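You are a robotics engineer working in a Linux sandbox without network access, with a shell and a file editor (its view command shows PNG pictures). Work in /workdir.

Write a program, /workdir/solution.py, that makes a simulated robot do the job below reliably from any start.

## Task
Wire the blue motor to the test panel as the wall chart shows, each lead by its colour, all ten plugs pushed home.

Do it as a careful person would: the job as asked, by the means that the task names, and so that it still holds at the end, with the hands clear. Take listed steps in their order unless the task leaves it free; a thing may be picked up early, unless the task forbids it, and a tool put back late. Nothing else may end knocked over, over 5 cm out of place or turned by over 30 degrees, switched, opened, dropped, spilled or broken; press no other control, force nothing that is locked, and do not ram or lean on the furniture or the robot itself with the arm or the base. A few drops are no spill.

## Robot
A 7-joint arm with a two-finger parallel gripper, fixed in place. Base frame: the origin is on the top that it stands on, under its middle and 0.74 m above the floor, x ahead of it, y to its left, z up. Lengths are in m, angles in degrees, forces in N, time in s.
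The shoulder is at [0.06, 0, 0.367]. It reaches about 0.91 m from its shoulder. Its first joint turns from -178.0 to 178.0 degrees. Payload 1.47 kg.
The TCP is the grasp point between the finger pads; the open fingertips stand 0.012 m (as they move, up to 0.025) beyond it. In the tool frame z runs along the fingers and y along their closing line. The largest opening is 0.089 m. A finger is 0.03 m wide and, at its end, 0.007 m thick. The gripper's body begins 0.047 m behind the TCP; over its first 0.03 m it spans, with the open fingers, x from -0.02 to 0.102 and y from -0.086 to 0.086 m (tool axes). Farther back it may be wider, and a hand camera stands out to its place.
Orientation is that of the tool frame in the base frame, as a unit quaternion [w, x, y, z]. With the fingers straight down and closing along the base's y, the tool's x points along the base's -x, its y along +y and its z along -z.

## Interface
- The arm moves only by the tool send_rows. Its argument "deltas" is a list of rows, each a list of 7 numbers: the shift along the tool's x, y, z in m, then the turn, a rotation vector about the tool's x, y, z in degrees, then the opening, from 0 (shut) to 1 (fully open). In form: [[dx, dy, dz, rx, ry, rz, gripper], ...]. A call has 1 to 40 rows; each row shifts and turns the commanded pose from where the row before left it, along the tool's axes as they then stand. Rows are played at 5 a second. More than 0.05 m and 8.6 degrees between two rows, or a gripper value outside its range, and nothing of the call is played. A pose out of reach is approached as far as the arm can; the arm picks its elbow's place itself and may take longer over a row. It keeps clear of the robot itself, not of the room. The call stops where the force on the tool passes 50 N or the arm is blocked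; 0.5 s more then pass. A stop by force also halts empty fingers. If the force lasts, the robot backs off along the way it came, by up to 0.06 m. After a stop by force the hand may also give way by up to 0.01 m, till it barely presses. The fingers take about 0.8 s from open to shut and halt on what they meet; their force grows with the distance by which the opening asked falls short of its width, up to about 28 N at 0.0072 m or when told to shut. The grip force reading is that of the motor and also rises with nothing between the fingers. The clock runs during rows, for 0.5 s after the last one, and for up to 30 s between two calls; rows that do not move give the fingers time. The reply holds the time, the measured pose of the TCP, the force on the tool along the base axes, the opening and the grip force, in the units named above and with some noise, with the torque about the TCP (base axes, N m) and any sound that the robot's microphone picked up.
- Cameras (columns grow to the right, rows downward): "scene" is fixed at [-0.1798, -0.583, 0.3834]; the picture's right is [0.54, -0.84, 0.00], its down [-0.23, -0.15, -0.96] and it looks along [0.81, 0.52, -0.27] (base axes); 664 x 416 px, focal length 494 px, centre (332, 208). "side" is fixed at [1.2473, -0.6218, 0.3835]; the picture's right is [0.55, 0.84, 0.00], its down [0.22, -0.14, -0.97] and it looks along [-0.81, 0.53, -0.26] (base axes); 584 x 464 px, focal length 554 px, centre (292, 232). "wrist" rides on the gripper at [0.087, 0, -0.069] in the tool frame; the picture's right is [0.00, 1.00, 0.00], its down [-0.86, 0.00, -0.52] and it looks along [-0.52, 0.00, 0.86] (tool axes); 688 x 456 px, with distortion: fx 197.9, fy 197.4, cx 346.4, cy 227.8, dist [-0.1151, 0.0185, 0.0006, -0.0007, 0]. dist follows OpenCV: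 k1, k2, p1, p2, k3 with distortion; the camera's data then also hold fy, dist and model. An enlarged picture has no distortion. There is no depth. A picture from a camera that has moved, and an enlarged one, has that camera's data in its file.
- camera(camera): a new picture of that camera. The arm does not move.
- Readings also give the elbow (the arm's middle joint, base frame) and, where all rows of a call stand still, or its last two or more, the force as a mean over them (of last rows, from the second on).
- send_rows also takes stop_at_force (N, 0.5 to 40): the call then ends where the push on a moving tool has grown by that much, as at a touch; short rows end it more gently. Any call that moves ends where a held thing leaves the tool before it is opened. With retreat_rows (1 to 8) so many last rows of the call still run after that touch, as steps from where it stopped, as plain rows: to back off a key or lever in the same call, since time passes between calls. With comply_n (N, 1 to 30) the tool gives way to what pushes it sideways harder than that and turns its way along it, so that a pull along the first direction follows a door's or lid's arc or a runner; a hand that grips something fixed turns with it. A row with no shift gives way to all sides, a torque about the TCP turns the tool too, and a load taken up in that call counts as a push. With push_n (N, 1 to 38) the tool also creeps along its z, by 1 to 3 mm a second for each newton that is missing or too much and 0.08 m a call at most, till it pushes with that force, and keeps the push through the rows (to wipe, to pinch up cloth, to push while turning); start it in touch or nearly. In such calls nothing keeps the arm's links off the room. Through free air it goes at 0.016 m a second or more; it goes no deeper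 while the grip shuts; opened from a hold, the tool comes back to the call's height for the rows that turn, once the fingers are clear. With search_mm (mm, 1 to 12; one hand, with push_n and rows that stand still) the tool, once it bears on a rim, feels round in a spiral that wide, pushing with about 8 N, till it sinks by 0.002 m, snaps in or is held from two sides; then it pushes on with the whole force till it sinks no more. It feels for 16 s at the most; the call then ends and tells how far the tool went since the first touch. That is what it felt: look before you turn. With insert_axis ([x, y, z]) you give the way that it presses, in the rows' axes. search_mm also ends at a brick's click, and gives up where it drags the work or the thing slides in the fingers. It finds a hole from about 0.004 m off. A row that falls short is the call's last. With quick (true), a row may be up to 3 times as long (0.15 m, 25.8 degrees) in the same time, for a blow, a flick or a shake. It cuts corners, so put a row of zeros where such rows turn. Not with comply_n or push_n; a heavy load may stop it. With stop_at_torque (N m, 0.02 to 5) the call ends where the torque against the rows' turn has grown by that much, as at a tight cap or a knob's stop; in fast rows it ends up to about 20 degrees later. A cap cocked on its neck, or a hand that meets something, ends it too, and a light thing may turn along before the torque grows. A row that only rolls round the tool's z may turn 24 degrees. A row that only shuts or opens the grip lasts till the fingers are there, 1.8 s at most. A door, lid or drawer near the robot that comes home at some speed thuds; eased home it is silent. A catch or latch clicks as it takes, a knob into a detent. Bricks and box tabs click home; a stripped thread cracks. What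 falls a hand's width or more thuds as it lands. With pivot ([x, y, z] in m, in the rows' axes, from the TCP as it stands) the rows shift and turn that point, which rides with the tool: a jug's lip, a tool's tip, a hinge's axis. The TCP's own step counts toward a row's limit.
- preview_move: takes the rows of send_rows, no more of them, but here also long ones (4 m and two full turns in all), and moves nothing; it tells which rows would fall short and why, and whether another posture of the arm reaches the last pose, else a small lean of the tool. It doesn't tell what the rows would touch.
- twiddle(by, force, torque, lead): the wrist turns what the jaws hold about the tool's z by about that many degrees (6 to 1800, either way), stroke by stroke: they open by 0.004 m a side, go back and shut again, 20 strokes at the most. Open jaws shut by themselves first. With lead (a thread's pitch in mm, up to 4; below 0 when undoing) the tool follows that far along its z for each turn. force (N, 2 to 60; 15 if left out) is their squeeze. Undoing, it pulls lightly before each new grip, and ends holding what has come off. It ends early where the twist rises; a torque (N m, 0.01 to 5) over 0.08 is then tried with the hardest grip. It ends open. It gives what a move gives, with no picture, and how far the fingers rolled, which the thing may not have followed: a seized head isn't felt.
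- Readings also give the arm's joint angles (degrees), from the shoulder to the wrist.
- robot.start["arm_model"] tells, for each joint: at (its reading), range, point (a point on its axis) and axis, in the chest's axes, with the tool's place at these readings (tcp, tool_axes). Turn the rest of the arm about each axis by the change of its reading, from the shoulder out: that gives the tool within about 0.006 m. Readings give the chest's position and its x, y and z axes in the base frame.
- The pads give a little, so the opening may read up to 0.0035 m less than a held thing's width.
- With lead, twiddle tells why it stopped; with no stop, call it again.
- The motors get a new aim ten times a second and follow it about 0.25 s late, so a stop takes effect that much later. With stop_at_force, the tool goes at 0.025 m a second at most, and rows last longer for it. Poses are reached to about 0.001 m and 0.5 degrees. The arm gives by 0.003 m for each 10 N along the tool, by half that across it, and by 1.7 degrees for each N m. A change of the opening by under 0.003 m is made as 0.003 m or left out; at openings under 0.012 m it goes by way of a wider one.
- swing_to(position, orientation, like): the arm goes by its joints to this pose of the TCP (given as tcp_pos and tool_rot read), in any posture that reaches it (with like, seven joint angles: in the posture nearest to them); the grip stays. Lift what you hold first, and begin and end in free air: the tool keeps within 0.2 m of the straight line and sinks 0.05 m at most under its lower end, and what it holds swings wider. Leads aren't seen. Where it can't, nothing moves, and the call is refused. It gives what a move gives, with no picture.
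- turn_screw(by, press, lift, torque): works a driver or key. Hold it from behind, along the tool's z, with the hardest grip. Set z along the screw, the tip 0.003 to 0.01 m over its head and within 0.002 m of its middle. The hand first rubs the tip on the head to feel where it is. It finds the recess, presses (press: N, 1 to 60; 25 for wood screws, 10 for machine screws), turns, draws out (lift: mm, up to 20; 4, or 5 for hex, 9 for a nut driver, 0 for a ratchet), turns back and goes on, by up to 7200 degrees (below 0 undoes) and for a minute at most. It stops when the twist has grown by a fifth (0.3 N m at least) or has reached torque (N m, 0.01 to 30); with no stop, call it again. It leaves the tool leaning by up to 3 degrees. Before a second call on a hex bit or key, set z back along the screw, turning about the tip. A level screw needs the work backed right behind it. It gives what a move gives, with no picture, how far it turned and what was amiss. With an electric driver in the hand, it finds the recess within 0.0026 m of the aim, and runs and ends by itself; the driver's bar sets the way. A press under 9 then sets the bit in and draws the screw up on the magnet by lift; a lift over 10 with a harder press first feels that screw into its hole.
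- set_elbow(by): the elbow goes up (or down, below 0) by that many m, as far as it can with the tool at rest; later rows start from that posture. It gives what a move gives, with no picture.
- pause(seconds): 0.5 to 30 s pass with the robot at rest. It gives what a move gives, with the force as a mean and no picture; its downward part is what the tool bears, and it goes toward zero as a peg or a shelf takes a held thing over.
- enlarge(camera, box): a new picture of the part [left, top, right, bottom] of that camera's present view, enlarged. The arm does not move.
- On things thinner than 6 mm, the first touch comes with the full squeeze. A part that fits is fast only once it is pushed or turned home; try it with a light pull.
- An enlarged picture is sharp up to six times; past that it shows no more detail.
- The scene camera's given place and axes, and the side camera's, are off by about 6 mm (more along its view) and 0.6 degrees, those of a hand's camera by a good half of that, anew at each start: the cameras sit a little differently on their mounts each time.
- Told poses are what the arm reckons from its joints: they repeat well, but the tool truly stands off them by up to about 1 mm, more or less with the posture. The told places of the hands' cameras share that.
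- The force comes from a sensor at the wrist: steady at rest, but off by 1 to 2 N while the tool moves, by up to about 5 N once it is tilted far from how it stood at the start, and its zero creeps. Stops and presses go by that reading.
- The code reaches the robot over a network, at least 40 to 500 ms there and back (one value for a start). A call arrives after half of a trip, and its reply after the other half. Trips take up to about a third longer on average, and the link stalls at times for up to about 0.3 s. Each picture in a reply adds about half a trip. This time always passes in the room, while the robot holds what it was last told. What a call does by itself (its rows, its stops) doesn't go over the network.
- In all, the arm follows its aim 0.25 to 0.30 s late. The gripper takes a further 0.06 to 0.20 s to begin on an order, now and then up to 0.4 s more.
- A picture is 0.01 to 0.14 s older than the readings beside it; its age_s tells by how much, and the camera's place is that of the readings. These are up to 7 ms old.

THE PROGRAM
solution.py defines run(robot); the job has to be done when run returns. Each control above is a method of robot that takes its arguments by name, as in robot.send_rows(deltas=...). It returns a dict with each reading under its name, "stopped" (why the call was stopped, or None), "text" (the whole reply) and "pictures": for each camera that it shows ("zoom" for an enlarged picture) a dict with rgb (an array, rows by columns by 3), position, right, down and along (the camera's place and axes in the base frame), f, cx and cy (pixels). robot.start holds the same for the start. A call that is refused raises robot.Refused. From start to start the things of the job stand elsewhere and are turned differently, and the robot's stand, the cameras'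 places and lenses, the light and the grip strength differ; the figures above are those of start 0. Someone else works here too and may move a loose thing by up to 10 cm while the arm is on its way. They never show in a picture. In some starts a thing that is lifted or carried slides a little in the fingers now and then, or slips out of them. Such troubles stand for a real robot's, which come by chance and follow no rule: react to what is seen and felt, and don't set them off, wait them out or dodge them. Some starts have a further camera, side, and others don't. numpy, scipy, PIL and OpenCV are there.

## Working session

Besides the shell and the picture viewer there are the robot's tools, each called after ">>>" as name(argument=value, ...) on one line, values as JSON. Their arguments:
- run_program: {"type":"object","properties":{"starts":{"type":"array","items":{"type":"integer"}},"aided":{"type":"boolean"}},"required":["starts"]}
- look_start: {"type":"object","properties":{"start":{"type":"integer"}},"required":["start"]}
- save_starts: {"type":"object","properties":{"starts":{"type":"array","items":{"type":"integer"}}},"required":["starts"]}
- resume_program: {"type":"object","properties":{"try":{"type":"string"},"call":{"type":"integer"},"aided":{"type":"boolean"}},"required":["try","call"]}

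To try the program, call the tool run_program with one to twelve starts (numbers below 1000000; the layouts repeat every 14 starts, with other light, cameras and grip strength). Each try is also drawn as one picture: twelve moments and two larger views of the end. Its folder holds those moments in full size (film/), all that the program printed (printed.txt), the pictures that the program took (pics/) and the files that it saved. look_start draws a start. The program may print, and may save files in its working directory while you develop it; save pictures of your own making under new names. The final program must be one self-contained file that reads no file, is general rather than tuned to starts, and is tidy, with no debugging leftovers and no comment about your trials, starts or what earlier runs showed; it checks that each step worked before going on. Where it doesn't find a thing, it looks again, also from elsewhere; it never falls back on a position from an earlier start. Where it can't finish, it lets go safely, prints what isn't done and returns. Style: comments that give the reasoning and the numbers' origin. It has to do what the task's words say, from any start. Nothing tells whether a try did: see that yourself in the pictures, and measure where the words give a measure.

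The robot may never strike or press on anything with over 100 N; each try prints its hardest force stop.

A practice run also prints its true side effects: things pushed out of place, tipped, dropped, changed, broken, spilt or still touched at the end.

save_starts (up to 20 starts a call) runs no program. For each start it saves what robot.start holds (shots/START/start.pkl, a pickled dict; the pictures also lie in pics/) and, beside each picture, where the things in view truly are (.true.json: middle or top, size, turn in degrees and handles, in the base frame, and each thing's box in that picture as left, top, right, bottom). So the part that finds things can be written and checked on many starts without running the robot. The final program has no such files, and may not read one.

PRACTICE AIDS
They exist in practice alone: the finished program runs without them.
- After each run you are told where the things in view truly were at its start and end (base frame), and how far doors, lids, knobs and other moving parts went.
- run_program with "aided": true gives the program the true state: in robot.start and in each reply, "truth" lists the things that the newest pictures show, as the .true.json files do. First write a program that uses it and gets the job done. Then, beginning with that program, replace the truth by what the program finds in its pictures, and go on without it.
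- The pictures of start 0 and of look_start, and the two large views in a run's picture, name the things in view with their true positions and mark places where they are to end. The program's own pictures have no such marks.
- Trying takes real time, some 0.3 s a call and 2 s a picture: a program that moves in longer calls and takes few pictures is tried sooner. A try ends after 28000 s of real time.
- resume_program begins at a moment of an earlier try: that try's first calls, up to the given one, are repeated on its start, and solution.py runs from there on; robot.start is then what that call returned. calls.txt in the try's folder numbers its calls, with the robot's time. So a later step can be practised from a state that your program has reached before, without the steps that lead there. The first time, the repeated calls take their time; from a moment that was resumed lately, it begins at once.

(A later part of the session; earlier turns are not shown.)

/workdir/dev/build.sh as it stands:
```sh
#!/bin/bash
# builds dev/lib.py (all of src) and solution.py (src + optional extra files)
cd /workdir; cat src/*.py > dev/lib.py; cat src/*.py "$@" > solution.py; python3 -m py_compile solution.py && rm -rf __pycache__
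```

```bash
cd /workdir && cat src/50_chart.py src/60_leads.py
```

```text
# ------------------------------------------------------------------------------------ the chart

def on_paper(colours, reach):
    """Colours as parts of the paper's, which is the lightest within reach pixels."""
    window = np.ones((reach, reach), np.uint8)
    paper = cv2.morphologyEx(cv2.GaussianBlur(colours, (0, 0), 1.5), cv2.MORPH_CLOSE, window)
    return colours / np.maximum(cv2.blur(paper, (reach // 2, reach // 2)), 1)


def glyph(colours):
    """The label in the middle of an upright patch as a small picture of fixed size, or None.
    Marks that run out of the patch belong to the neighbours."""
    grey = colours.mean(axis=2)
    ink, paper = np.percentile(grey, [3, 85])
    if ink > 0.6 * paper:
        return None
    dark = np.clip((paper - grey) / (paper - ink), 0, 1)
    count, marks, stats, _ = cv2.connectedComponentsWithStats((dark > 0.55).astype(np.uint8))
    height, width = grey.shape
    whole = [i for i, (x, y, w, h, _) in enumerate(stats[1:], 1)
             if x > 0 and y > 0 and x + w < width and y + h < height and h > 0.4 * height]
    if not whole:
        return None
    rows, columns = np.nonzero(np.isin(marks, whole))
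    label = dark[rows.min():rows.max() + 1, columns.min():columns.max() + 1].astype(np.float32)
    label = cv2.GaussianBlur(cv2.resize(label, (28, 36), interpolation=cv2.INTER_AREA), (0, 0), 1.0)
    label = label.ravel() - label.mean()
    return label / np.linalg.norm(label)


def socket_labels(picture, device):
    """The glyphs over a device's sockets, or None. They stand 0.013 to 0.037 m over them."""
    labels = [glyph(picture.sample(grid(socket, device.along, -UP, (-0.0165, 0.0165), (-0.0395, -0.0100), 0.0003))[0])
              for socket in device.sockets]
    return None if any(label is None for label in labels) else labels


def ink_colour(part):
    """The name of an ink from the part of the paper's light that it returns."""
    red, green, blue = part
    if max(part) < 0.35 and np.ptp(part) < 0.12:
        return "black"
    if min(red, green) > 1.8 * blue and green > 0.6 * red:
        return "yellow"
    return COLOURS[int(np.argmax(part))]


def chart_rows(picture, bench):
    """For each colour the glyphs left and right of its bar on the chart, or None. A bar ends in
    two blocks, which are thicker than any letter's stroke."""
    # The wall's distance is only a guess; it sets the scale, and sizes are tested loosely.
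    step = 0.001
    points = grid(bench.point(0, 0.42, 0), bench.along, -UP, (-0.38, 0.38), (-0.42, 0.04), step)
    colours, seen = picture.sample(points)
    part = on_paper(colours, 61)
    ink = ((part.min(axis=2) < 0.55) & seen).astype(np.uint8)
    count, marks, stats, middles = cv2.connectedComponentsWithStats(cv2.morphologyEx(ink, cv2.MORPH_OPEN, disc(13)))
    blocks = {colour: [] for colour in COLOURS}
    for i, (_, _, width, height, area) in enumerate(stats[1:], 1):
        if 18 < width < 50 and 13 < height < 36 and width > height and area > 0.7 * width * height:
            blocks[ink_colour(np.median(part[marks == i], axis=0))].append(middles[i])
    bars = {}
    for colour, found in blocks.items():
        pairs = [(a, b) for a, b in itertools.permutations(found, 2)
                 if 120 < b[0] - a[0] < 300 and abs(b[1] - a[1]) < 0.2 * (b[0] - a[0])
                 and ink[tuple(np.round(np.linspace(a, b, 40)).astype(int).T[::-1])].mean() > 0.95]
        if len(pairs) != 1:
            return None
        bars[colour] = pairs[0]
    # The blocks form two columns of evenly spaced rows, which takes the slant out of the letters.
    order = sorted(bars, key=lambda colour: bars[colour][0][1])
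    flat = np.array([(side, row) for row in range(5) for side in (0, 1)], np.float32)
    ends = np.array([bars[colour] for colour in order], np.float32).reshape(-1, 2)
    slant, _ = cv2.findHomography(flat, ends)
    if slant is None or np.abs(cv2.perspectiveTransform(flat[None], slant)[0] - ends).max() > 4:
        return None
    rows = {}
    for row, colour in enumerate(order):
        # The labels' middles lie 0.29 of a bar's length beyond its blocks.
        patches = [np.dstack(np.meshgrid(middle + np.linspace(-0.17, 0.17, 110), row + np.linspace(-0.6, 0.6, 90)))
                   for middle in (-0.29, 1.29)]
        rows[colour] = [glyph(cv2.remap(colours, cv2.perspectiveTransform(patch.astype(np.float32), slant),
                                        None, cv2.INTER_LINEAR)) for patch in patches]
    return None if any(label is None for pair in rows.values() for label in pair) else rows


def match_labels(wanted, labels):
    """For each glyph of a chart's column the index of its socket, and how sure that is: chart and
    devices are lettered alike, so each glyph must be more like its partner than like any other."""
    likeness = np.array(wanted) @ np.array(labels).T
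    _, partners = linear_sum_assignment(-likeness)
    own = likeness[np.arange(5), partners]
    likeness[np.arange(5), partners] = -1
    return partners, float(min(own.min() - 0.6, (own - likeness.max(axis=1)).min()))


def read_chart(picture, bench, devices, labels):
    """{colour: [(device, socket index), (device, socket index)]}, or None if it can't be read."""
    rows = chart_rows(picture, bench)
    if rows is None:
        return None
    readings = []
    for order in ((0, 1), (1, 0)):
        matches = [match_labels([rows[colour][column] for colour in COLOURS], labels[i])
                   for column, i in enumerate(order)]
        wiring = {colour: [(devices[i], int(match[0][row])) for i, match in zip(order, matches)]
                  for row, colour in enumerate(COLOURS)}
        readings.append((min(match[1] for match in matches), wiring))
    sureness, wiring = max(readings, key=lambda reading: reading[0])
    return wiring if sureness > 0.02 else None


# ------------------------------------------------------------------------------------ the leads

@dataclass
class Plug:
    """A plug that lies on the bench; yaw is where its pin points."""
    colour: str
    centre: np.ndarray
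    yaw: float
    likeness: float = 1.0

    def point(self, ahead):
        return self.centre + ahead * heading(self.yaw)


def plug_silhouette(ahead, aside, slant):
    """Which points of the level through a plug's axis its coloured part covers, for a camera whose
    rays go slant (ahead, aside) for each unit that they fall."""
    covered = np.zeros(np.broadcast(ahead, aside).shape, bool)
    for rise in np.linspace(-0.95, 0.95, 11) * PLUG_RADIUS:
        radius = np.interp(ahead - rise * slant[0], [PLUG_END, PLUG_REAR, PLUG_REAR + 1e-4, PLUG_FRONT],
                           [0.0030, 0.0052, PLUG_RADIUS, PLUG_RADIUS], left=0, right=0)
        covered |= np.hypot(aside - rise * slant[1], rise) < radius
    return covered


def lead_colours(contrast, step):
    """How much each pixel is red, green, blue, yellow, dark grey and part of a thin black line: 0
    on the bench, 1 where it is half lead, as measured on the leads. contrast is the pixel's log
    colour less the bench's. A shadow gets warmer as it deepens, which tells it from a black plug,
    gleams and all; the black cable's tint is smeared by the camera, but no shadow is as dark and thin."""
    red, green, blue = np.moveaxis(contrast, -1, 0)
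    dark = -contrast.max(axis=-1)
    line = cv2.morphologyEx(dark, cv2.MORPH_TOPHAT, disc(0.010 / step))
    return np.stack([(red - np.maximum(green, blue)) / 0.42,
                     np.minimum((green - red) / 0.25, (green - blue) / 0.10),
                     np.minimum((blue - green) / 0.33, (blue - red) / 0.50),
                     np.minimum(green - blue, red - blue) / 0.42,
                     np.minimum((blue - red + 0.13 * dark) / 0.18, 0.8 + dark / 0.6),
                     np.minimum(dark / 0.7, line / 0.45)])


class LeadMap:
    """A part of the bench as seen from above, on the level of origin. Its columns run
    towards yaw and its rows to the left of that. solids are the corners of what hides the bench."""

    def __init__(self, pictures, solids, origin, yaw, ranges, step):
        self.step, self.camera = step, pictures[0].position
        self.directions = np.array([heading(yaw), heading(yaw + np.pi / 2)])
        self.points = grid(origin, *self.directions, *ranges, step)
        self.seen = np.zeros(self.points.shape[:2], bool)
        self.top = np.zeros_like(self.seen)
        scores = np.zeros((6, *self.seen.shape), np.float32)
        for picture in pictures:
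            for corners in solids:
                picture.hidden |= picture.outline(corners)
            colours, seen = picture.sample(self.points)
            if seen.sum() * step ** 2 < 0.002:
                continue
            ground, top = self._ground(colours, seen)
            contrast = log_colour(cv2.GaussianBlur(colours, (0, 0), 0.0005 / step), 1) - ground
            scores[:, seen] = lead_colours(contrast, step)[:, seen]
            self.seen |= seen
            self.top |= top
        # The bench top is convex, so what it encloses belongs to it, seen or not.
        top = np.zeros(self.seen.shape, np.uint8)
        if self.top.any():
            cv2.fillConvexPoly(top, cv2.convexHull(cv2.findNonZero(self.top.astype(np.uint8))), 1)
        self.top = top > 0
        self.inside = ndimage.distance_transform_edt(np.pad(top, 1))[1:-1, 1:-1] * step
        near_top = ndimage.distance_transform_edt(~self.top) * step < 0.025
        self.bare = self.seen & (scores[:4].max(axis=0) < 0.5) & (scores[4:].max(axis=0) < 0.7)
        best = scores[:4].argmax(axis=0)
        self.masks = {colour: self._tidy((scores[i] > 1) & (best == i) & near_top) for i, colour in enumerate(COLOURS[:4])}
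        coloured = np.any(list(self.masks.values()), axis=0)
        # The blurred rim of a blue or green lead has the tint of a black one.
        rims = cv2.dilate(coloured.astype(np.uint8), disc(0.004 / step)) > 0
        black = ((scores[4] > 1) & ~rims) | ((scores[5] > 1) & ~coloured)
        self.masks["black"] = self._tidy(black & (self.inside > 0.002))
        self.occupied = coloured | self.masks["black"]

    def _ground(self, colours, seen):
        """The bench's own log colour at each pixel, shadows included, and where the bench is."""
        shrink = 0.002 / self.step
        small = cv2.resize(colours, None, fx=1 / shrink, fy=1 / shrink, interpolation=cv2.INTER_NEAREST)
        known = cv2.resize(seen.astype(np.uint8), small.shape[1::-1], interpolation=cv2.INTER_NEAREST) > 0
        logs = log_colour(small, 1)
        tint = logs - logs.mean(axis=2, keepdims=True)
        lighter = known & (logs.mean(axis=2) >= np.percentile(logs.mean(axis=2)[known], 40))
        bare = known & (np.linalg.norm(tint - np.median(tint[lighter], axis=0), axis=2) < 0.075)
        # Leads are left out, and so are the lines of shadow beside them.
        light = np.where(bare, logs.mean(axis=2), 0).astype(np.float32)
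        bare &= light > cv2.dilate(light, disc(9)) - 0.22
        weight = cv2.GaussianBlur(bare.astype(np.float32), (0, 0), 5)
        ground = cv2.GaussianBlur(logs * bare[..., None], (0, 0), 5) + 1e-3 * np.median(logs[lighter], axis=0)
        ground /= weight[..., None] + 1e-3
        wide = cv2.morphologyEx(bare.astype(np.uint8), cv2.MORPH_OPEN, disc(5))
        top = largest_part(cv2.dilate(wide, disc(15))) & (wide > 0)
        size = colours.shape[1::-1]
        return cv2.resize(ground, size), cv2.resize(top.astype(np.uint8), size, interpolation=cv2.INTER_NEAREST) > 0

    def _tidy(self, mask):
        """Fills in gleams, and drops what is thinner than a cable, shorter than 0.01 m or far
        thicker than two plugs."""
        mask = cv2.morphologyEx(mask.astype(np.uint8), cv2.MORPH_CLOSE, disc(0.003 / self.step))
        mask = cv2.morphologyEx(mask, cv2.MORPH_OPEN, disc(0.002 / self.step))
        core = ndimage.distance_transform_edt(mask) * self.step > 0.017
        if core.any():
            mask[ndimage.distance_transform_edt(~core) * self.step < 0.028] = 0
        _, parts, stats, _ = cv2.connectedComponentsWithStats(mask)
        return (mask > 0) & (stats[:, cv2.CC_STAT_AREA] * self.step ** 2 > 0.01 * 2 * CABLE_RADIUS)[parts]

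    def read(self, layer, points):
        """A layer's values at a grid of points; 0 beyond the map."""
        pixels = ((points - self.points[0, 0]) @ self.directions.T / self.step).astype(np.float32)
        pixels = pixels.reshape(-1, pixels.shape[-2] if pixels.ndim > 1 else 1, 2)
        return cv2.remap(np.asarray(layer, np.float32), pixels, None, cv2.INTER_LINEAR).reshape(points.shape[:-1])

    def plugs(self, colour):
        """The plugs of a colour, likeliest first: thick places that have a plug's outline."""
        mask = self.masks[colour]
        thick = cv2.morphologyEx(mask.astype(np.uint8), cv2.MORPH_OPEN, disc(0.008 / self.step))
        count, parts = cv2.connectedComponents(thick)
        evidence = self._evidence(colour)
        fits = [self._fit(colour, evidence, self.points[parts == i].mean(axis=0)) for i in range(1, count)]
        found = []
        for plug in sorted(fits, key=lambda plug: -plug.likeness):
            if plug.likeness > 0.5 and all(np.linalg.norm(plug.centre - other.centre) > 0.012 for other in found):
                found.append(plug)
        return found

    def proudness(self, colour, socket, yaw):
        """How far the plug in a socket stands off the face, or None if none is in it."""
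        evidence = self._evidence(colour)
        fits = [self._match(Plug(colour, socket - (PLUG_FRONT + gap) * heading(yaw), yaw), yaw, evidence, self.step, 0.003)
                for gap in (0.0, 0.006, 0.012)]
        plug = max(fits, key=lambda fit: fit.likeness)
        log("   ", colour, round(plug.likeness, 2), np.round((plug.point(PLUG_FRONT) - socket) @ self.directions.T * 1000, 1))
        return float((socket - plug.point(PLUG_FRONT)) @ heading(yaw)) if plug.likeness > 0.45 else None

    def _evidence(self, colour):
        """What speaks for a plug's inside and against its outside. A gleam, another lead or a
        hidden place may be part of the plug, so it counts neither way."""
        mask = self.masks[colour]
        return [cv2.GaussianBlur(layer.astype(np.float32), (0, 0), 0.8)
                for layer in (np.where(mask, 1, np.where(self.bare, -1, 0)), mask)]

    def _fit(self, colour, evidence, centre):
        plug = Plug(colour, centre, 0.0)
        for yaws, step, reach in ((np.arange(-180, 180, 10), 0.001, 0.016), (np.arange(-8, 9), self.step, 0.003)):
            fits = [self._match(plug, plug.yaw + yaw * DEG, evidence, step, reach) for yaw in yaws]
            plug = max(fits, key=lambda fit: fit.likeness)
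        return plug

    def _match(self, plug, yaw, evidence, step, reach):
        """The best place for a plug that points towards yaw. Its likeness is 1 if its colour fills
        its outline and runs on behind it, but is not found beside it or ahead of it."""
        frame = np.array([heading(yaw), heading(yaw + np.pi / 2)])
        ray = plug.centre - self.camera
        ahead, aside = np.arange(-0.044, 0.044, step), np.arange(-0.013, 0.0131, step)
        covered = plug_silhouette(ahead[None], aside[:, None], frame @ ray / -ray[2])
        band = (cv2.dilate(covered.astype(np.uint8), disc(0.008 / step)) > 0) & ~covered & (ahead > PLUG_END + 0.004)
        behind, before = (ends & ~covered & (np.abs(aside[:, None]) < 0.002) for ends in (ahead < 0, ahead > 0))
        templates = (0.9 * covered / covered.sum(),
                     0.1 * behind / behind.sum() - 0.2 * before / before.sum() - 0.6 * band / band.sum())
        shifts = np.arange(-round(reach / step), round(reach / step) + 1) * step
        patch = grid(plug.centre, *frame, (ahead[0] + shifts[0], ahead[-1] + shifts[-1]),
                     (aside[0] + shifts[0], aside[-1] + shifts[-1]), step)
        scores = sum(cv2.matchTemplate(self.read(layer, patch), template.astype(np.float32), cv2.TM_CCORR)
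                     for layer, template in zip(evidence, templates))
        row, column = np.unravel_index(np.argmax(scores), scores.shape)
        return Plug(plug.colour, plug.centre + np.array([shifts[column], shifts[row]]) @ frame, wrap(yaw),
                    float(scores[row, column]))

    def width_free(self, colour, point, yaw, span, own):
        """How far it is to the nearest lead on either side of a line through point, over a span of
        the line. Up to own from the line, the colour's own lead is what is to be gripped."""
        aside = np.arange(-0.030, 0.0301, 0.0005)
        points = grid(point, heading(yaw), heading(yaw + np.pi / 2), span, (aside[0], aside[-1]), 0.0005)
        mine = self.read(self.masks[colour], points) > 0.5
        taken = (self.read(self.occupied, points) > 0.5) & ~(mine & (np.abs(aside) < own)[:, None])
        # A lead that is in the way shows over 0.004 m at least; less is a speck or a shadow.
        return float(np.abs(aside[taken.sum(axis=1) >= 8]).min(initial=0.030))

    def cable(self, colour, start):
        """The lead's middle line, a point every 0.005 m, from its point nearest to start to its
        farthest. It jumps the gaps where other leads cross it. None if hardly any of it is seen."""
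        pixels = self.points[self.masks[colour]]
        if len(pixels) * self.step ** 2 < 0.03 * 2 * CABLE_RADIUS:
            return None
        nodes = np.unique(np.round(pixels / 0.003), axis=0) * 0.003
        gaps = cKDTree(nodes).sparse_distance_matrix(cKDTree(nodes), 0.04).tocsr()
        _, groups = connected_components(gaps)
        main = np.flatnonzero(groups == np.bincount(groups).argmax())
        first = main[np.argmin(np.linalg.norm(nodes[main] - start, axis=1))]
        # A jump costs more than its length, so that the line keeps to the cable where it can.
        gaps.data *= 1 + np.clip(gaps.data / 0.005 - 1, 0, 3)
        costs, previous = dijkstra(gaps, indices=first, return_predecessors=True)
        chain = [main[np.argmax(costs[main])]]
        while chain[-1] != first:
            chain.append(previous[chain[-1]])
        line = resampled(nodes[chain[::-1]], 0.005)
        if len(line) < 6:
            return None
        near = cKDTree(pixels).query_ball_point(line, 0.006)
        line = np.array([pixels[found].mean(axis=0) if found else point for point, found in zip(line, near)])
        return resampled(ndimage.gaussian_filter1d(line, 1.0, axis=0, mode="nearest"), 0.005)


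def resampled(line, step):
    lengths = np.r_[0, np.cumsum(np.linalg.norm(np.diff(line, axis=0), axis=1))]
    return np.column_stack([np.interp(np.arange(0, lengths[-1] + 1e-9, step), lengths, column) for column in line.T])
```

```bash
cd /workdir && cat src/70_plans.py
```

```text
# ------------------------------------------------------------------------------------- planning

# The pads' middle takes a plug this far behind its middle: they then lie on 0.021 m of its body,
# and stay 0.009 m off the face when it is home.
PAD_BACK = 0.012
FINGER_HALF_WIDTH, FINGER_THICKNESS = 0.015, 0.007
TIP_CLEARANCE = 0.0012       # the fingertips shut this far over the bench
CARRY_HEIGHT = 0.095         # of a plug's axis: clear of the plugs that are in their sockets
LOOK_RISE = 0.08             # from this far over a grip the fingers do not hide the place
TRAVEL_HEIGHT = 0.24         # of the TCP: a swing may sink 0.05 m and still clears the devices
STAGING = 0.075              # from the face to the middle of a plug that is brought to its socket


def touch_height(lean, gap=0.024):
    """The TCP's height when the fingertips' lowest edge is on the bench."""
    return tip_reach(gap) * np.cos(lean) + FINGER_HALF_WIDTH * abs(np.sin(lean))


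def gripping(point, yaw, lean):
    """The pose whose pads close on point, which is on something that lies on the bench."""
    height = touch_height(lean) + TIP_CLEARANCE
    return Pose(at_height(point - heading(yaw) * np.tan(lean) * (height - point[2]), height), yaw, lean)


def plug_in_hand(lean):
    """Where the middle of a plug that was picked as planned is, in tool axes."""
    pose = gripping(np.array([-PAD_BACK, 0, PLUG_RADIUS]), 0.0, lean)
    return (PLUG_RADIUS * UP - pose.position) @ pose.axes


@functools.lru_cache(maxsize=None)
def hand_points(gap):
    """Points all over the hand's boxes, 0.01 m apart at most."""
    return np.concatenate([box_corners([np.linspace(*span, int(abs(span[1] - span[0]) / 0.01) + 2) for span in box])
                           for box in hand_boxes(gap)])


class Room:
    """Tells where the hand may go."""

    def __init__(self, kinematics, devices):
        self.kinematics, self.devices = kinematics, devices

    @property
    def outlines(self):
        """The corners of the solids that hide parts of the bench."""
        foot = [at_height(FOOT_RADIUS * heading(yaw), z) for yaw in np.arange(24) * 15 * DEG for z in (0.0, 0.02)]
        return [device.from_local(box_corners(box)) for device in self.devices for box in device.boxes] + [
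            box_corners(BASE_PLATE), box_corners(ARM_BASE), np.array(foot)]

    def distance(self, points):
        """From each point to the nearest solid. The hand comes from above, so what is under an
        overhang counts as solid."""
        solids = [(points, BASE_PLATE), (points, ARM_BASE)]
        solids += [(device.to_local(points), box) for device in self.devices for box in device.boxes]
        distances = []
        for local, box in solids:
            low, high = np.array(box).T
            outside = np.maximum(at_height(low, -1.0) - local, local - high)
            distances.append(np.linalg.norm(np.maximum(outside, 0), axis=-1))
        return np.min(distances, axis=0)

    def clearance(self, pose, gap):
        return float(self.distance(pose.position + hand_points(round(gap, 3)) @ pose.axes.T).min())

    def allows(self, pose, gap, margin=0.006):
        return self.clearance(pose, gap) >= margin and self.kinematics.posture(pose) is not None

    def allows_descent(self, pose, gap):
        """Whether the hand can come straight down to a pose, and press 0.005 m beyond it."""
        return self.allows(pose, gap) and all(self.kinematics.posture(pose.at_height(z)) is not None for z in
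                                              (pose.position[2] - 0.005, CARRY_HEIGHT + 0.025, TRAVEL_HEIGHT))

    def allows_path(self, poses, gap, load=np.zeros((0, 3))):
        """load: points of what is held, in tool axes."""
        for before, after in zip(poses, poses[1:]):
            count = int(max(np.linalg.norm(after.position - before.position) / 0.02,
                            abs(after.yaw - before.yaw) / (12 * DEG))) + 1
            for part in np.arange(1, count + 1) / count:
                pose = before.towards(after, part)
                if self.distance(pose.position + load @ pose.axes.T).min(initial=1) < 0.01 or not self.allows(pose, gap):
                    return False
        return True

    def route(self, grip, device, index):
        """The poses that take a plug from its grip to before its socket, or None. It goes low and
        straight if it can, else round or over what is in the way."""
        held = plug_in_hand(grip.lean)
        centre = at_height(device.socket(index) - STAGING * device.inward, CARRY_HEIGHT)
        end = Pose(centre - tool_axes(device.yaw, grip.lean) @ held, device.yaw, grip.lean).rolled_near()
        lifted = grip.at_height(end.position[2])
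        away = (0.7 * at_height(end.position - lifted.position, 0) - 0.07 * device.inward)
        high = DEVICE_TOP + 0.025 - CARRY_HEIGHT
        tip = (held + PLUG_TIP * heading(0.0) @ tool_axes(0.0, grip.lean))[None]
        for between in ([], [lifted.towards(end, 0.5).shifted(-0.06 * device.inward)],
                        [lifted.shifted(0.07 * away / np.linalg.norm(away))],
                        [lifted.shifted(high * UP), end.shifted(high * UP)]):
            poses = [lifted, *between, end]
            if self.allows_path(poses, 2 * PLUG_RADIUS, tip):
                return poses
        return None


@dataclass
class End:
    """One end of a lead and the socket that it belongs in. While it is loose, plug and line tell
    what is seen of it, and anchor is where the other end's cable leaves its plug, if that is home."""
    colour: str
    device: Device
    index: int
    home: bool = False
    plug: Plug = None
    line: np.ndarray = None
    anchor: np.ndarray = None

    @property
    def socket(self):
        return self.device.socket(self.index)

    @property
    def roll(self):
        return Pose(self.socket, self.device.yaw, 0.0).rolled_near().roll

    def __str__(self):
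        return f"the {self.colour} plug at the {self.device.name}"


@dataclass
class Pick:
    """How a plug gets to its socket: the grip, the opening to come down with, and the way."""
    plug: Plug
    grip: Pose
    gap: float
    route: list


def width_for_fingers(leads, colour, point, yaw, thickness):
    """The opening with which the fingers come down between a lead, which runs through point towards
    yaw, and its neighbours, with 0.002 to 0.0055 m to spare on the inside. None if there is none."""
    span = (-FINGER_HALF_WIDTH - 0.002, FINGER_HALF_WIDTH + 0.002)
    free = leads.width_free(colour, point, yaw, span, thickness / 2 + 0.005)
    half = min(free - FINGER_THICKNESS - 0.001, thickness / 2 + 0.0055)
    return 2 * half if half >= thickness / 2 + 0.002 else None


def plan_pick(room, leads, plug, end):
    """A Pick, or None if the plug can't be taken as it lies."""
    gap = width_for_fingers(leads, plug.colour, plug.point(-PAD_BACK), plug.yaw, 2 * PLUG_RADIUS)
    if gap is None or leads.read(leads.inside, plug.point(-PAD_BACK)) < 0.008:
        return None
    # The wrist takes the short way round if it can: the long way puts a twist into the lead.
    for roll, lean in itertools.product((end.roll, 0.0), (6 * DEG, 12 * DEG, 1 * DEG)):
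        grip = gripping(plug.point(-PAD_BACK), plug.yaw, lean).rolled_near(roll)
        route = room.route(grip, end.device, end.index) if room.allows_descent(grip, gap) else None
        if route is not None:
            return Pick(plug, grip, gap, route)
    return None


@dataclass
class Drag:
    """How a plug gets to a better place: its lead is pinched where it is so thick, and shifted."""
    colour: str
    pinch: Pose
    thickness: float
    gap: float
    shift: np.ndarray
    cost: float


def trailing(line, shifts):
    """Where the middle of the plug at the start of a line ends up, and its pin's direction, when
    the line's end is moved by each of the shifts. The cable is stiff over about 0.05 m, so it
    is taken as a chain of such links, each drawn after the one before."""
    joints = line[np.linspace(len(line) - 1, 2, max(int(round(len(line) / 10)), 1) + 1).astype(int)]
    links = np.linalg.norm(np.diff(joints, axis=0), axis=1)
    chain = np.repeat(joints[None], len(shifts), axis=0)
    for _ in range(12):
        chain[:, :2] += shifts[:, None] / 12
        for i in range(2, len(joints)):
            link = chain[:, i] - chain[:, i - 1]
            chain[:, i] = chain[:, i - 1] + link * links[i - 1] / np.linalg.norm(link, axis=1, keepdims=True)
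    return chain[:, -1], (chain[:, -1] - chain[:, -2]) / links[-1]


def plan_drag(room, leads, end, avoid):
    """The Drag that leaves a loose end best placed, or None. avoid lists the places of former grips."""
    line, plug = end.line, end.plug
    others = ndimage.distance_transform_edt(~leads.occupied | leads.masks[end.colour]) * leads.step
    shifts = np.array([length * heading(yaw) for length in (0.04, 0.07, 0.11, 0.15) for yaw in np.arange(18) * 20 * DEG])
    # Places for the pads, by their distance behind the plug's middle. A bent cable takes 0.007 m.
    places = [(0.005 * i - PLUG_FRONT, line[i], yaw_of(line[i - 3] - line[i + 3]), 0.007)
              for i in range(12, min(len(line) - 4, 72), 2)]
    if plug is not None:
        places += [(back, plug.point(-back), plug.yaw, 2 * PLUG_RADIUS) for back in np.arange(-0.018, 0.04, 0.01)]
    options = []
    for back, point, yaw, thickness in places:
        gap = width_for_fingers(leads, end.colour, point, yaw, thickness)
        slack = LEAD_LENGTH + PLUG_END - back
        # Over its first 0.1 m, a cable that comes from a socket is in the air.
        if gap is None or (end.anchor is not None and slack < 0.12):
            continue
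        pinches = [gripping(point, yaw + flip, 0.0).rolled_near() for flip in (0.0, np.pi)]
        pinches = [pose for pose in sorted(pinches, key=lambda pose: abs(pose.roll)) if room.allows_descent(pose, gap)]
        if not pinches:
            continue
        if back < 0.04:
            centres, pins = plug.centre + shifts, np.tile(heading(yaw), (len(shifts), 1))
        else:
            centres, pins = trailing(line[:int(round((back + PLUG_FRONT) / 0.005)) + 1], shifts)
        pads = centres - PAD_BACK * pins
        radius = np.linalg.norm((centres - SHOULDER)[:, :2], axis=1)
        bearing = np.arctan2(*(centres - SHOULDER)[:, 1::-1].T)
        roll = end.roll + wrap(bearing - np.arctan2(pins[:, 1], pins[:, 0]) + np.pi - end.roll)
        near_leads = np.min([leads.read(others, pads + ahead * pins) for ahead in (-0.015, 0, 0.015, 0.035)], axis=0)
        # Each shortfall from an easy pick is counted in m; the last terms are the forecast's doubt.
        costs = (3 * np.maximum(0.030 - near_leads, 0) + 2 * np.maximum(0.085 - room.distance(pads), 0)
                 + 3 * np.maximum(0.05 - leads.read(leads.inside, centres), 0)
                 + np.maximum(radius - 0.66, 0) + np.maximum(0.24 - radius, 0)
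                 + 0.1 * np.clip(np.abs(roll) - 165 * DEG, 0, 0.5)
                 + 0.08 * np.linalg.norm(shifts, axis=1) + 0.05 * abs(back)
                 + 0.04 * sum(np.linalg.norm((point - place)[:2]) < 0.025 for place in avoid))
        # A cable can be pulled, but pushed only close to the plug.
        usable = (shifts @ heading(yaw) < 0.3 * np.linalg.norm(shifts, axis=1)) | (back < 0.07)
        usable &= leads.read(leads.inside, point + shifts) > 0.03
        if end.anchor is not None:
            reach = np.linalg.norm(point + shifts - end.anchor, axis=1)
            usable &= reach < max(slack - 0.04, np.linalg.norm(point - end.anchor) - 0.005)
        options += [Drag(end.colour, pinch, thickness, gap, shift, cost) for pinch in pinches
                    for shift, cost in zip(shifts[usable], costs[usable])]
    for drag in sorted(options, key=lambda drag: drag.cost)[:300]:
        goal = drag.pinch.shifted(drag.shift)
        if room.allows_descent(goal, drag.gap) and room.allows_path([drag.pinch, goal], drag.gap):
            return drag
    return None
```

```bash
cd /workdir && cat src/80_job.py src/90_run.py
```

```text
# -------------------------------------------------------------------------------------- the job

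class Job:
    def __init__(self, robot):
        self.robot = robot
        self.arm = Arm(robot)
        self.bench = None
        self.devices = []
        self.room = None
        self.ends = []
        self.gripped_at = {colour: [] for colour in COLOURS}

    # ---- finding things

    def view_from(self, place, yaw, lean):
        """Brings the hand camera to place, or as near to it as the arm reaches."""
        towards_robot = np.sign((SHOULDER - place) @ self.bench.along) * self.bench.along
        for shift in np.arange(0, 0.3, 0.03):
            for swerve in (0, 15 * DEG, -15 * DEG):
                for side in (towards_robot, heading(yaw_of(place - SHOULDER))):
                    pose = self.arm.pose_for_camera(place + shift * side, yaw + swerve, lean)
                    if self.arm.kinematics.posture(pose) is not None:
                        return self.arm.travel(pose)
        raise Trouble("a viewpoint is out of reach")

    def locate_bench(self):
        """From the fixed cameras; failing that from the hand's, with the arm elsewhere."""
        pictures = self.robot.start["pictures"]
        names = sorted(pictures)
        for bearing in (0, -30 * DEG, 30 * DEG, None):
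            for name in names:
                self.bench = find_bench(Picture(pictures[name]))
                if self.bench is not None:
                    return
            if bearing is not None:
                place = at_height(SHOULDER + 0.33 * heading(bearing), 0.42)
                self.arm.swing(Pose(place, bearing + np.pi, 0.0).rolled_near())
                pictures = {name: self.robot.camera(camera=name)["pictures"][name] for name in names}
        raise Trouble("the bench with the leads was not found")

    def overlook(self, along=0.0, inward=-0.04, lean=10 * DEG):
        """Puts the camera 0.4 m over the leads, from where it sees all of them and the sockets."""
        self.view_from(self.bench.point(along, inward, 0.40), self.bench.yaw, lean)

    def locate_devices(self):
        """Finds both rows of sockets, then looks at each from three sides. Returns their labels."""
        for along, inward in ((0, -0.04), (0.10, -0.08), (-0.10, -0.08), (0, 0.03), (0, -0.14)):
            self.overlook(along, inward)
            for middle, half in ((0, 0.30), (-0.2, 0.2), (0.2, 0.2)):
                picture = self.arm.look([self.bench.point(middle + a, b, SOCKET_HEIGHT)
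                                         for a in (-half, half) for b in (0.06, 0.32)])
                for device in find_devices(picture):
                    if all(np.linalg.norm(device.centre - known.centre) > 0.1 for known in self.devices):
                        device.blueness = blueness(picture, device)
                        self.devices.append(device)
                if len(self.devices) >= 2:
                    break
            if len(self.devices) >= 2:
                break
        else:
            raise Trouble("the sockets of the panel and the motor were not both found")
        self.devices.sort(key=lambda device: device.blueness)
        self.devices = [self.devices[0], self.devices[-1]]
        self.devices[0].name, self.devices[1].name = "panel", "motor"
        sightings, labels = [], []
        for device in self.devices:
            fronts = []
            for swerve, lean, height in ((-30, 20, 0.27), (0, 30, 0.21), (30, 20, 0.27), (-10, 25, 0.24), (10, 35, 0.24)):
                self.view_from(at_height(device.centre - 0.2 * device.inward, height),
                               device.yaw + swerve * DEG, lean * DEG)
                picture = self.arm.look(device.label_plate)
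                for seen in find_devices(picture):
                    pixels = ring_pixels(picture, seen)
                    if pixels is not None and np.linalg.norm(seen.centre - device.centre) < 0.12:
                        sightings.append((picture, device, pixels))
                        fronts.append((abs(swerve), socket_labels(picture, seen)))
                        device.centre, device.yaw = seen.centre, seen.yaw
                legible = [front for front in fronts if front[1] is not None]
                if len(fronts) >= 3 and legible:
                    break
            if len(fronts) < 2 or not legible:
                raise Trouble(f"the {device.name}'s sockets could not be made out")
            labels.append(min(legible, key=lambda front: front[0])[1])
        self.arm.mount, misfit = calibrate(self.devices, sightings)
        if misfit > 0.001:
            raise Trouble("the views of the sockets do not agree")
        self.room = Room(self.arm.kinematics, self.devices)
        # From now on the bench's middle is 0.14 m before the faces, half way along them.
        faces = np.mean([device.centre for device in self.devices], axis=0)
        self.bench.centre = at_height(faces - 0.14 * self.bench.inward, 0.0)
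        return labels

    def read_wiring(self, labels):
        for along, inward, half in ((0, -0.04, 0.30), (0, -0.08, 0.38), (0.1, 0.02, 0.30), (-0.1, 0.02, 0.30)):
            self.overlook(along, inward, 38 * DEG)
            picture = self.arm.look([self.bench.point(a, 0.45, z) for a in (-half, half) for z in (0.0, 0.38)])
            wiring = read_chart(picture, self.bench, self.devices, labels)
            if wiring is not None:
                self.ends = [End(colour, *socket) for colour, sockets in wiring.items() for socket in sockets]
                return
        raise Trouble("the chart could not be read")

    def survey(self, along=0.0):
        """Maps all the leads from above, in two enlarged pictures."""
        self.overlook(along, -0.03, -4 * DEG)
        pictures = [self.arm.look([self.bench.point(a * side, b, 0) for a in (-0.03, 0.46) for b in (-0.21, 0.22)])
                    for side in (-1, 1)]
        return LeadMap(pictures, self.room.outlines, self.bench.point(0, 0, PLUG_RADIUS), self.bench.yaw - np.pi / 2,
                       ((-0.52, 0.52), (-0.26, 0.28)), 0.001)

    def close_look(self, grip, point):
        """Maps the bench round point from over a grip."""
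        self.arm.move(grip.shifted(LOOK_RISE * UP))
        ranges = ((-0.065, 0.05), (-0.045, 0.045))
        corners = [point + a * heading(grip.yaw) + b * heading(grip.yaw + np.pi / 2) for a, b in itertools.product(*ranges)]
        return LeadMap([self.arm.look(corners)], self.room.outlines, point, grip.yaw, ranges, 0.0005)

    def inspect(self, device):
        """Looks straight down along a device's face. Returns how far each plug that is in one of
        its sockets stands proud, by socket index, and takes note of which are home."""
        self.rise()
        self.view_from(at_height(device.centre - 0.012 * device.inward, 0.30), device.yaw, 0.0)
        ranges = ((-0.085, 0.01), (-0.095, 0.095))
        picture = self.arm.look([device.centre + a * device.inward + b * device.along for a, b in itertools.product(*ranges)])
        leads = LeadMap([picture], self.room.outlines, device.centre, device.yaw, ranges, 0.0005)
        proud = {}
        for end in self.ends:
            if end.device is device:
                gap = leads.proudness(end.colour, end.socket, device.yaw)
                if gap is not None:
                    proud[end.index] = gap
                end.home = gap is not None and gap < 0.002
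        log("inspect", device.name, {i: round(g * 1000, 1) for i, g in sorted(proud.items())})
        return proud

    # ---- gripping

    def rise(self):
        if self.arm.position[2] < TRAVEL_HEIGHT - 0.005:
            self.arm.move(self.arm.pose.at_height(TRAVEL_HEIGHT))

    def take(self, grip, gap, thinnest, thickest):
        """Comes down until the fingertips touch the bench, backs off a little and shuts. Returns
        how much higher than planned the grip is."""
        arm = self.arm
        if abs(arm.asked_gap - gap) > 0.001:
            arm.grip(gap)
        arm.move(grip.shifted(0.025 * UP))
        level = touch_height(grip.lean, gap)
        # The arm reckons its height to 0.001 m, so this is short of the bench but not of a cable.
        if not arm.move(grip.at_height(level + 0.002), guard=4):
            raise Trouble("the fingers came down on something")
        arm.move(grip.at_height(level - 0.002))
        touched = arm.position[2]
        log("touch", round(touched - level, 4), arm.force)
        if touched > level + 0.002:
            raise Trouble("the fingers came down on something")
        arm.move(grip.at_height(touched + TIP_CLEARANCE + 0.0003))
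        arm.grip(0.0)
        if not thinnest < arm.gap < thickest:
            raise Trouble(f"the fingers shut at {arm.gap:.4f} m")
        return arm.position[2] - touched - TIP_CLEARANCE

    def let_go(self, gap=0.021):
        self.arm.grip(gap)
        self.arm.move(self.arm.pose.shifted(0.025 * UP), guard=8)
        self.rise()

    def drag(self, drag):
        """Pinches a lead, moves it and lays it down again."""
        arm = self.arm
        arm.grip(drag.gap)
        arm.travel(drag.pinch.at_height(TRAVEL_HEIGHT))
        point = at_height(drag.pinch.position, PLUG_RADIUS)
        leads = self.close_look(drag.pinch, point)
        # The camera looks along the lead, so its place to the side is true whatever its height.
        offsets = (leads.points[leads.masks[drag.colour]] - point) @ leads.directions.T
        aside = offsets[(np.abs(offsets[:, 0]) < FINGER_HALF_WIDTH) & (np.abs(offsets[:, 1]) < 0.016), 1]
        if len(aside) * leads.step ** 2 < 0.015 * 2 * CABLE_RADIUS:
            raise Trouble(f"the {drag.colour} lead is not where it was")
        shift = np.median(aside) * leads.directions[1]
        pinch, gap = drag.pinch.shifted(shift), width_for_fingers(leads, drag.colour, point + shift, drag.pinch.yaw, drag.thickness)
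        if gap is None or not self.room.allows(pinch, gap, 0.003):
            raise Trouble(f"there is no room to pinch the {drag.colour} lead")
        self.take(pinch, gap, 0.0008, drag.thickness + 0.001)
        # It is lifted over the plugs that lie about; a snag ends the move.
        lifted = arm.pose.shifted(0.016 * UP)
        arm.move(lifted, lifted.shifted(drag.shift), guard=6)
        arm.move(arm.pose.at_height(pinch.position[2] + 0.004), guard=4)
        self.let_go(drag.thickness + 0.009)

    def pick(self, end, pick):
        """Looks at the plug from close by, and takes it. Returns the plan as it then stands."""
        arm = self.arm
        arm.grip(pick.gap)
        arm.travel(pick.grip.at_height(TRAVEL_HEIGHT))
        for _ in range(3):
            leads = self.close_look(pick.grip, pick.plug.centre)
            plugs = [plug for plug in leads.plugs(end.colour) if abs(wrap(plug.yaw - pick.plug.yaw)) < 1.0]
            if not plugs:
                raise Trouble(f"the {end.colour} plug is not where it was")
            before, pick = pick, plan_pick(self.room, leads, plugs[0], end)
            if pick is None or abs(pick.grip.yaw - before.grip.yaw) > 1.0:
                raise Trouble(f"the {end.colour} plug can't be taken as it lies")
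            if np.linalg.norm(pick.plug.centre - before.plug.centre) < 0.012:
                break
        self.higher = self.take(pick.grip, pick.gap, 0.0110, 0.0148)
        log("picked roll", round(pick.grip.roll / DEG), "lean", round(pick.grip.lean / DEG), "gap", arm.gap, "higher", round(self.higher, 4))
        return pick

    def look_at_hand(self, lean):
        arm = self.arm
        centre = arm.position + arm.axes @ plug_in_hand(lean)
        ahead = heading(arm.pose.yaw)
        return arm.look([centre + a * ahead + b * arm.axes[:, 1] for a in (-0.045, 0.065) for b in (-0.02, 0.02)])

    def insert(self, end, pick):
        arm, device = self.arm, end.device
        lean = pick.grip.lean
        held = plug_in_hand(lean) - self.higher * UP @ pick.grip.axes
        self.look_at_hand(lean)
        if not arm.move(*pick.route, guard=8):
            raise Trouble(f"the {end.colour} lead was held back on its way")
        if arm.gap < 0.011:
            raise Trouble(f"the {end.colour} plug slipped out of the fingers")
        self.look_at_hand(lean)
        last = pick.route[-1]

        def with_tip_at(depth, aim):
            """The pose that has the pin's tip so deep in a hole at aim."""
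            return Pose(aim + (depth - PLUG_TIP) * device.inward - last.axes @ held, last.yaw, lean)

        aim = end.socket
        ready = with_tip_at(-0.012, aim)
        if not arm.move(ready.at_height(last.position[2]), ready, guard=8):
            raise Trouble("something is in the way before the socket")
        picture = self.look_at_hand(lean)
        ring = find_ring(picture, end.socket, device)
        log("ring", None if ring is None else np.round(device.to_local(ring) - device.to_local(end.socket), 4), arm.force)
        if ring is not None:
            aim = aim + ((ring - aim) @ device.along) * device.along + 0.5 * (ring - aim)[2] * UP
        arm.settle(with_tip_at(-0.004, aim), 0.0005, guard=6)
        offset = arm.pose.position - with_tip_at(-0.004, aim).position
        aim = aim + offset - (offset @ device.inward) * device.inward

        def depth():
            return float((arm.position - with_tip_at(0, aim).position) @ device.inward)

        zero = arm.force
        arm.move(with_tip_at(0.010, aim), step=0.002, guard=9)
        log("in", round(depth(), 4), np.round((arm.force - zero) @ np.array([device.along, device.inward, UP]).T, 1), arm.heard)
        if depth() < 0.004:
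            self.look_at_hand(lean)
            raise Trouble("the pin missed the hole")
        snapped = "snap" in arm.heard or self.push(device, zero, 0.023 - depth())
        self.look_at_hand(lean)
        self.let_go()
        return snapped

    def push(self, device, zero, room):
        """Pushes towards a face, harder by about 5 N a step, until the plug snaps home, the force is
        more than any plug takes, or the hand has gone room. Ends slack. Returns whether it snapped."""
        arm, start = self.arm, self.arm.position
        trace = []
        for _ in range(24):
            arm.move(arm.pose.shifted(0.0025 * device.inward), step=0.00125)
            force, gone = (zero - arm.force) @ device.inward, (arm.position - start) @ device.inward
            trace.append(f"{gone * 1000:.1f}:{force:.0f}")
            snapped = "snap" in arm.heard
            if snapped or force > 40 or gone > room:
                break
        log("push", snapped, " ".join(trace))
        arm.move(arm.pose.shifted(((arm.position - arm.pose.position) @ device.inward) * device.inward))
        return snapped

    def press_home(self, end, proud):
        """Takes a plug that stands proud by its boot. The fingers then push on the body's shoulder,
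        which carries more than friction on its sides does."""
        arm, device = self.arm, end.device
        back = PLUG_FRONT - PLUG_REAR + proud + 0.002 + FINGER_HALF_WIDTH
        grip = Pose(end.socket - back * device.inward + (tip_reach(0.01) - 0.008) * UP, device.yaw, 0.0).rolled_near()
        if not self.room.allows_descent(grip, 0.02):
            raise Trouble(f"there is no room to press {end} home")
        arm.grip(0.02)
        arm.travel(grip.at_height(TRAVEL_HEIGHT))
        arm.move(grip.shifted(0.025 * UP))
        if not arm.settle(grip, 0.0007, guard=5):
            raise Trouble(f"something is in the way over {end}")
        arm.grip(0.0)
        log("boot", arm.gap)
        if arm.gap > 0.006:
            self.push(device, arm.force, proud + 0.012)
        self.let_go(0.02)

    # ---- choosing what to do

    def find_ends(self, leads, colour):
        """Notes what the map shows of a lead's loose ends, and returns those."""
        both = [end for end in self.ends if end.colour == colour]
        loose, fast = [end for end in both if not end.home], [end for end in both if end.home]
        if not loose:
            return []
        plugs = [plug for plug in leads.plugs(colour)
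                 if not any(self.is_in_socket(plug, leads.camera, end) for end in fast)][:len(loose)]
        lines = [leads.cable(colour, plug.point(PLUG_FRONT)) for plug in plugs]
        # An end whose plug is not seen is where the cable is seen to run out.
        if len(lines) < len(loose):
            line = lines[0] if lines else leads.cable(colour, both[0 if both[0].home else 1].socket)
            lines += [None, None] if line is None else [line[::-1], line]
        found = list(zip(plugs + [None, None], lines))[:len(loose)]
        # The ends go to the devices as they lie, so that the lead is not crossed over itself.
        tips = [plug.centre if plug else line[0] if line is not None else self.bench.centre for plug, line in found]
        if len(loose) == 2 and (tips[0] - tips[1]) @ (loose[0].socket - loose[1].socket) < 0:
            found.reverse()
        for end, (end.plug, end.line) in zip(loose, found):
            end.anchor = fast[0].socket + (PLUG_END - PLUG_FRONT) * fast[0].device.inward if fast else None
        return loose

    @staticmethod
    def is_in_socket(plug, camera, end):
        """Whether a plug on the map is really the one in a socket, seen against the bench."""
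        raised = camera + (plug.centre - camera) * (camera[2] - end.socket[2]) / (camera[2] - plug.centre[2])
        return np.linalg.norm(raised - end.socket + PLUG_FRONT * end.device.inward) < 0.025

    def next_step(self, leads):
        """The best thing to do next as (End, Pick or Drag), or None. A lead that is begun is
        finished first; then comes the one nearest to the devices, before cables hang over it."""
        steps = []
        for colour in COLOURS:
            ends = self.find_ends(leads, colour)
            lines = [end.line for end in ends if end.line is not None]
            rank = -1.0 if len(ends) == 1 else float(np.percentile(self.room.distance(lines[0]), 25)) if lines else 0.0
            for end in ends:
                tries = 0
                if end.plug is not None:
                    tries = sum(np.linalg.norm((end.plug.centre - place)[:2]) < 0.008 for place in self.gripped_at[colour])
                    pick = plan_pick(self.room, leads, end.plug, end)
                    if pick is not None:
                        # Of two ends the nearer goes first, which draws the other into reach.
                        steps.append((rank + 0.2 * tries + 0.01 * np.linalg.norm(end.plug.centre - SHOULDER), end, pick))
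                        if not tries:
                            continue
                drag = None if end.line is None else plan_drag(self.room, leads, end, self.gripped_at[colour])
                if drag is not None:
                    steps.append((rank + 0.02 + drag.cost, end, drag))
        return min(steps, key=lambda step: step[0])[1:] if steps else None

    def recover(self):
        """Lays down whatever is held, away from the faces, and goes up."""
        arm = self.arm
        if arm.asked_gap == 0 and arm.gap > 0.0008 and arm.position[2] > 0.04:
            for _ in range(4):
                if self.room.distance(at_height(arm.position, 0.01)) < 0.11:
                    arm.move(arm.pose.shifted(-0.03 * heading(arm.pose.yaw)), guard=8)
            arm.move(arm.pose.at_height(touch_height(arm.pose.lean) + 0.004), guard=4)
        self.let_go(max(arm.asked_gap, 0.021))

    def secure(self, device):
        """Checks a device's plugs, and presses home those that stand proud."""
        proud = self.inspect(device)
        for _ in range(3):
            unseated = [end for end in self.ends if end.device is device and end.index in proud and not end.home]
            if not unseated:
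                return
            for end in unseated:
                self.press_home(end, proud[end.index])
            proud = self.inspect(device)

    def wire(self):
        for _ in range(40):
            if all(end.home for end in self.ends):
                for device in self.devices:
                    self.secure(device)
                break
            step = self.next_step(self.survey())
            if step is None:
                raise Trouble("no plug can be got at")
            end, plan = step
            log(end, type(plan).__name__)
            try:
                if isinstance(plan, Drag):
                    self.gripped_at[end.colour].append(plan.pinch.position)
                    self.drag(plan)
                else:
                    self.gripped_at[end.colour].append(plan.plug.centre)
                    end.home = self.insert(end, self.pick(end, plan))
                    if not end.home:
                        self.secure(end.device)
            except Trouble as trouble:
                log("TROUBLE", trouble)
                self.recover()


def run(robot):
    job = Job(robot)
    try:
        job.locate_bench()
        job.read_wiring(job.locate_devices())
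        job.wire()
        job.survey()
    except Trouble as trouble:
        print("Not done:", trouble)
```

```bash
cd /workdir && dev/build.sh dev/debug.py && nproc && free -g && ls runs | tail -5
```

```text
2
               total        used        free      shared  buff/cache   available
Mem:               3           0           3           0           0           3
Swap:              0           0           0
009_start5
009_start6
009_start7
010_start1
010_start3
```

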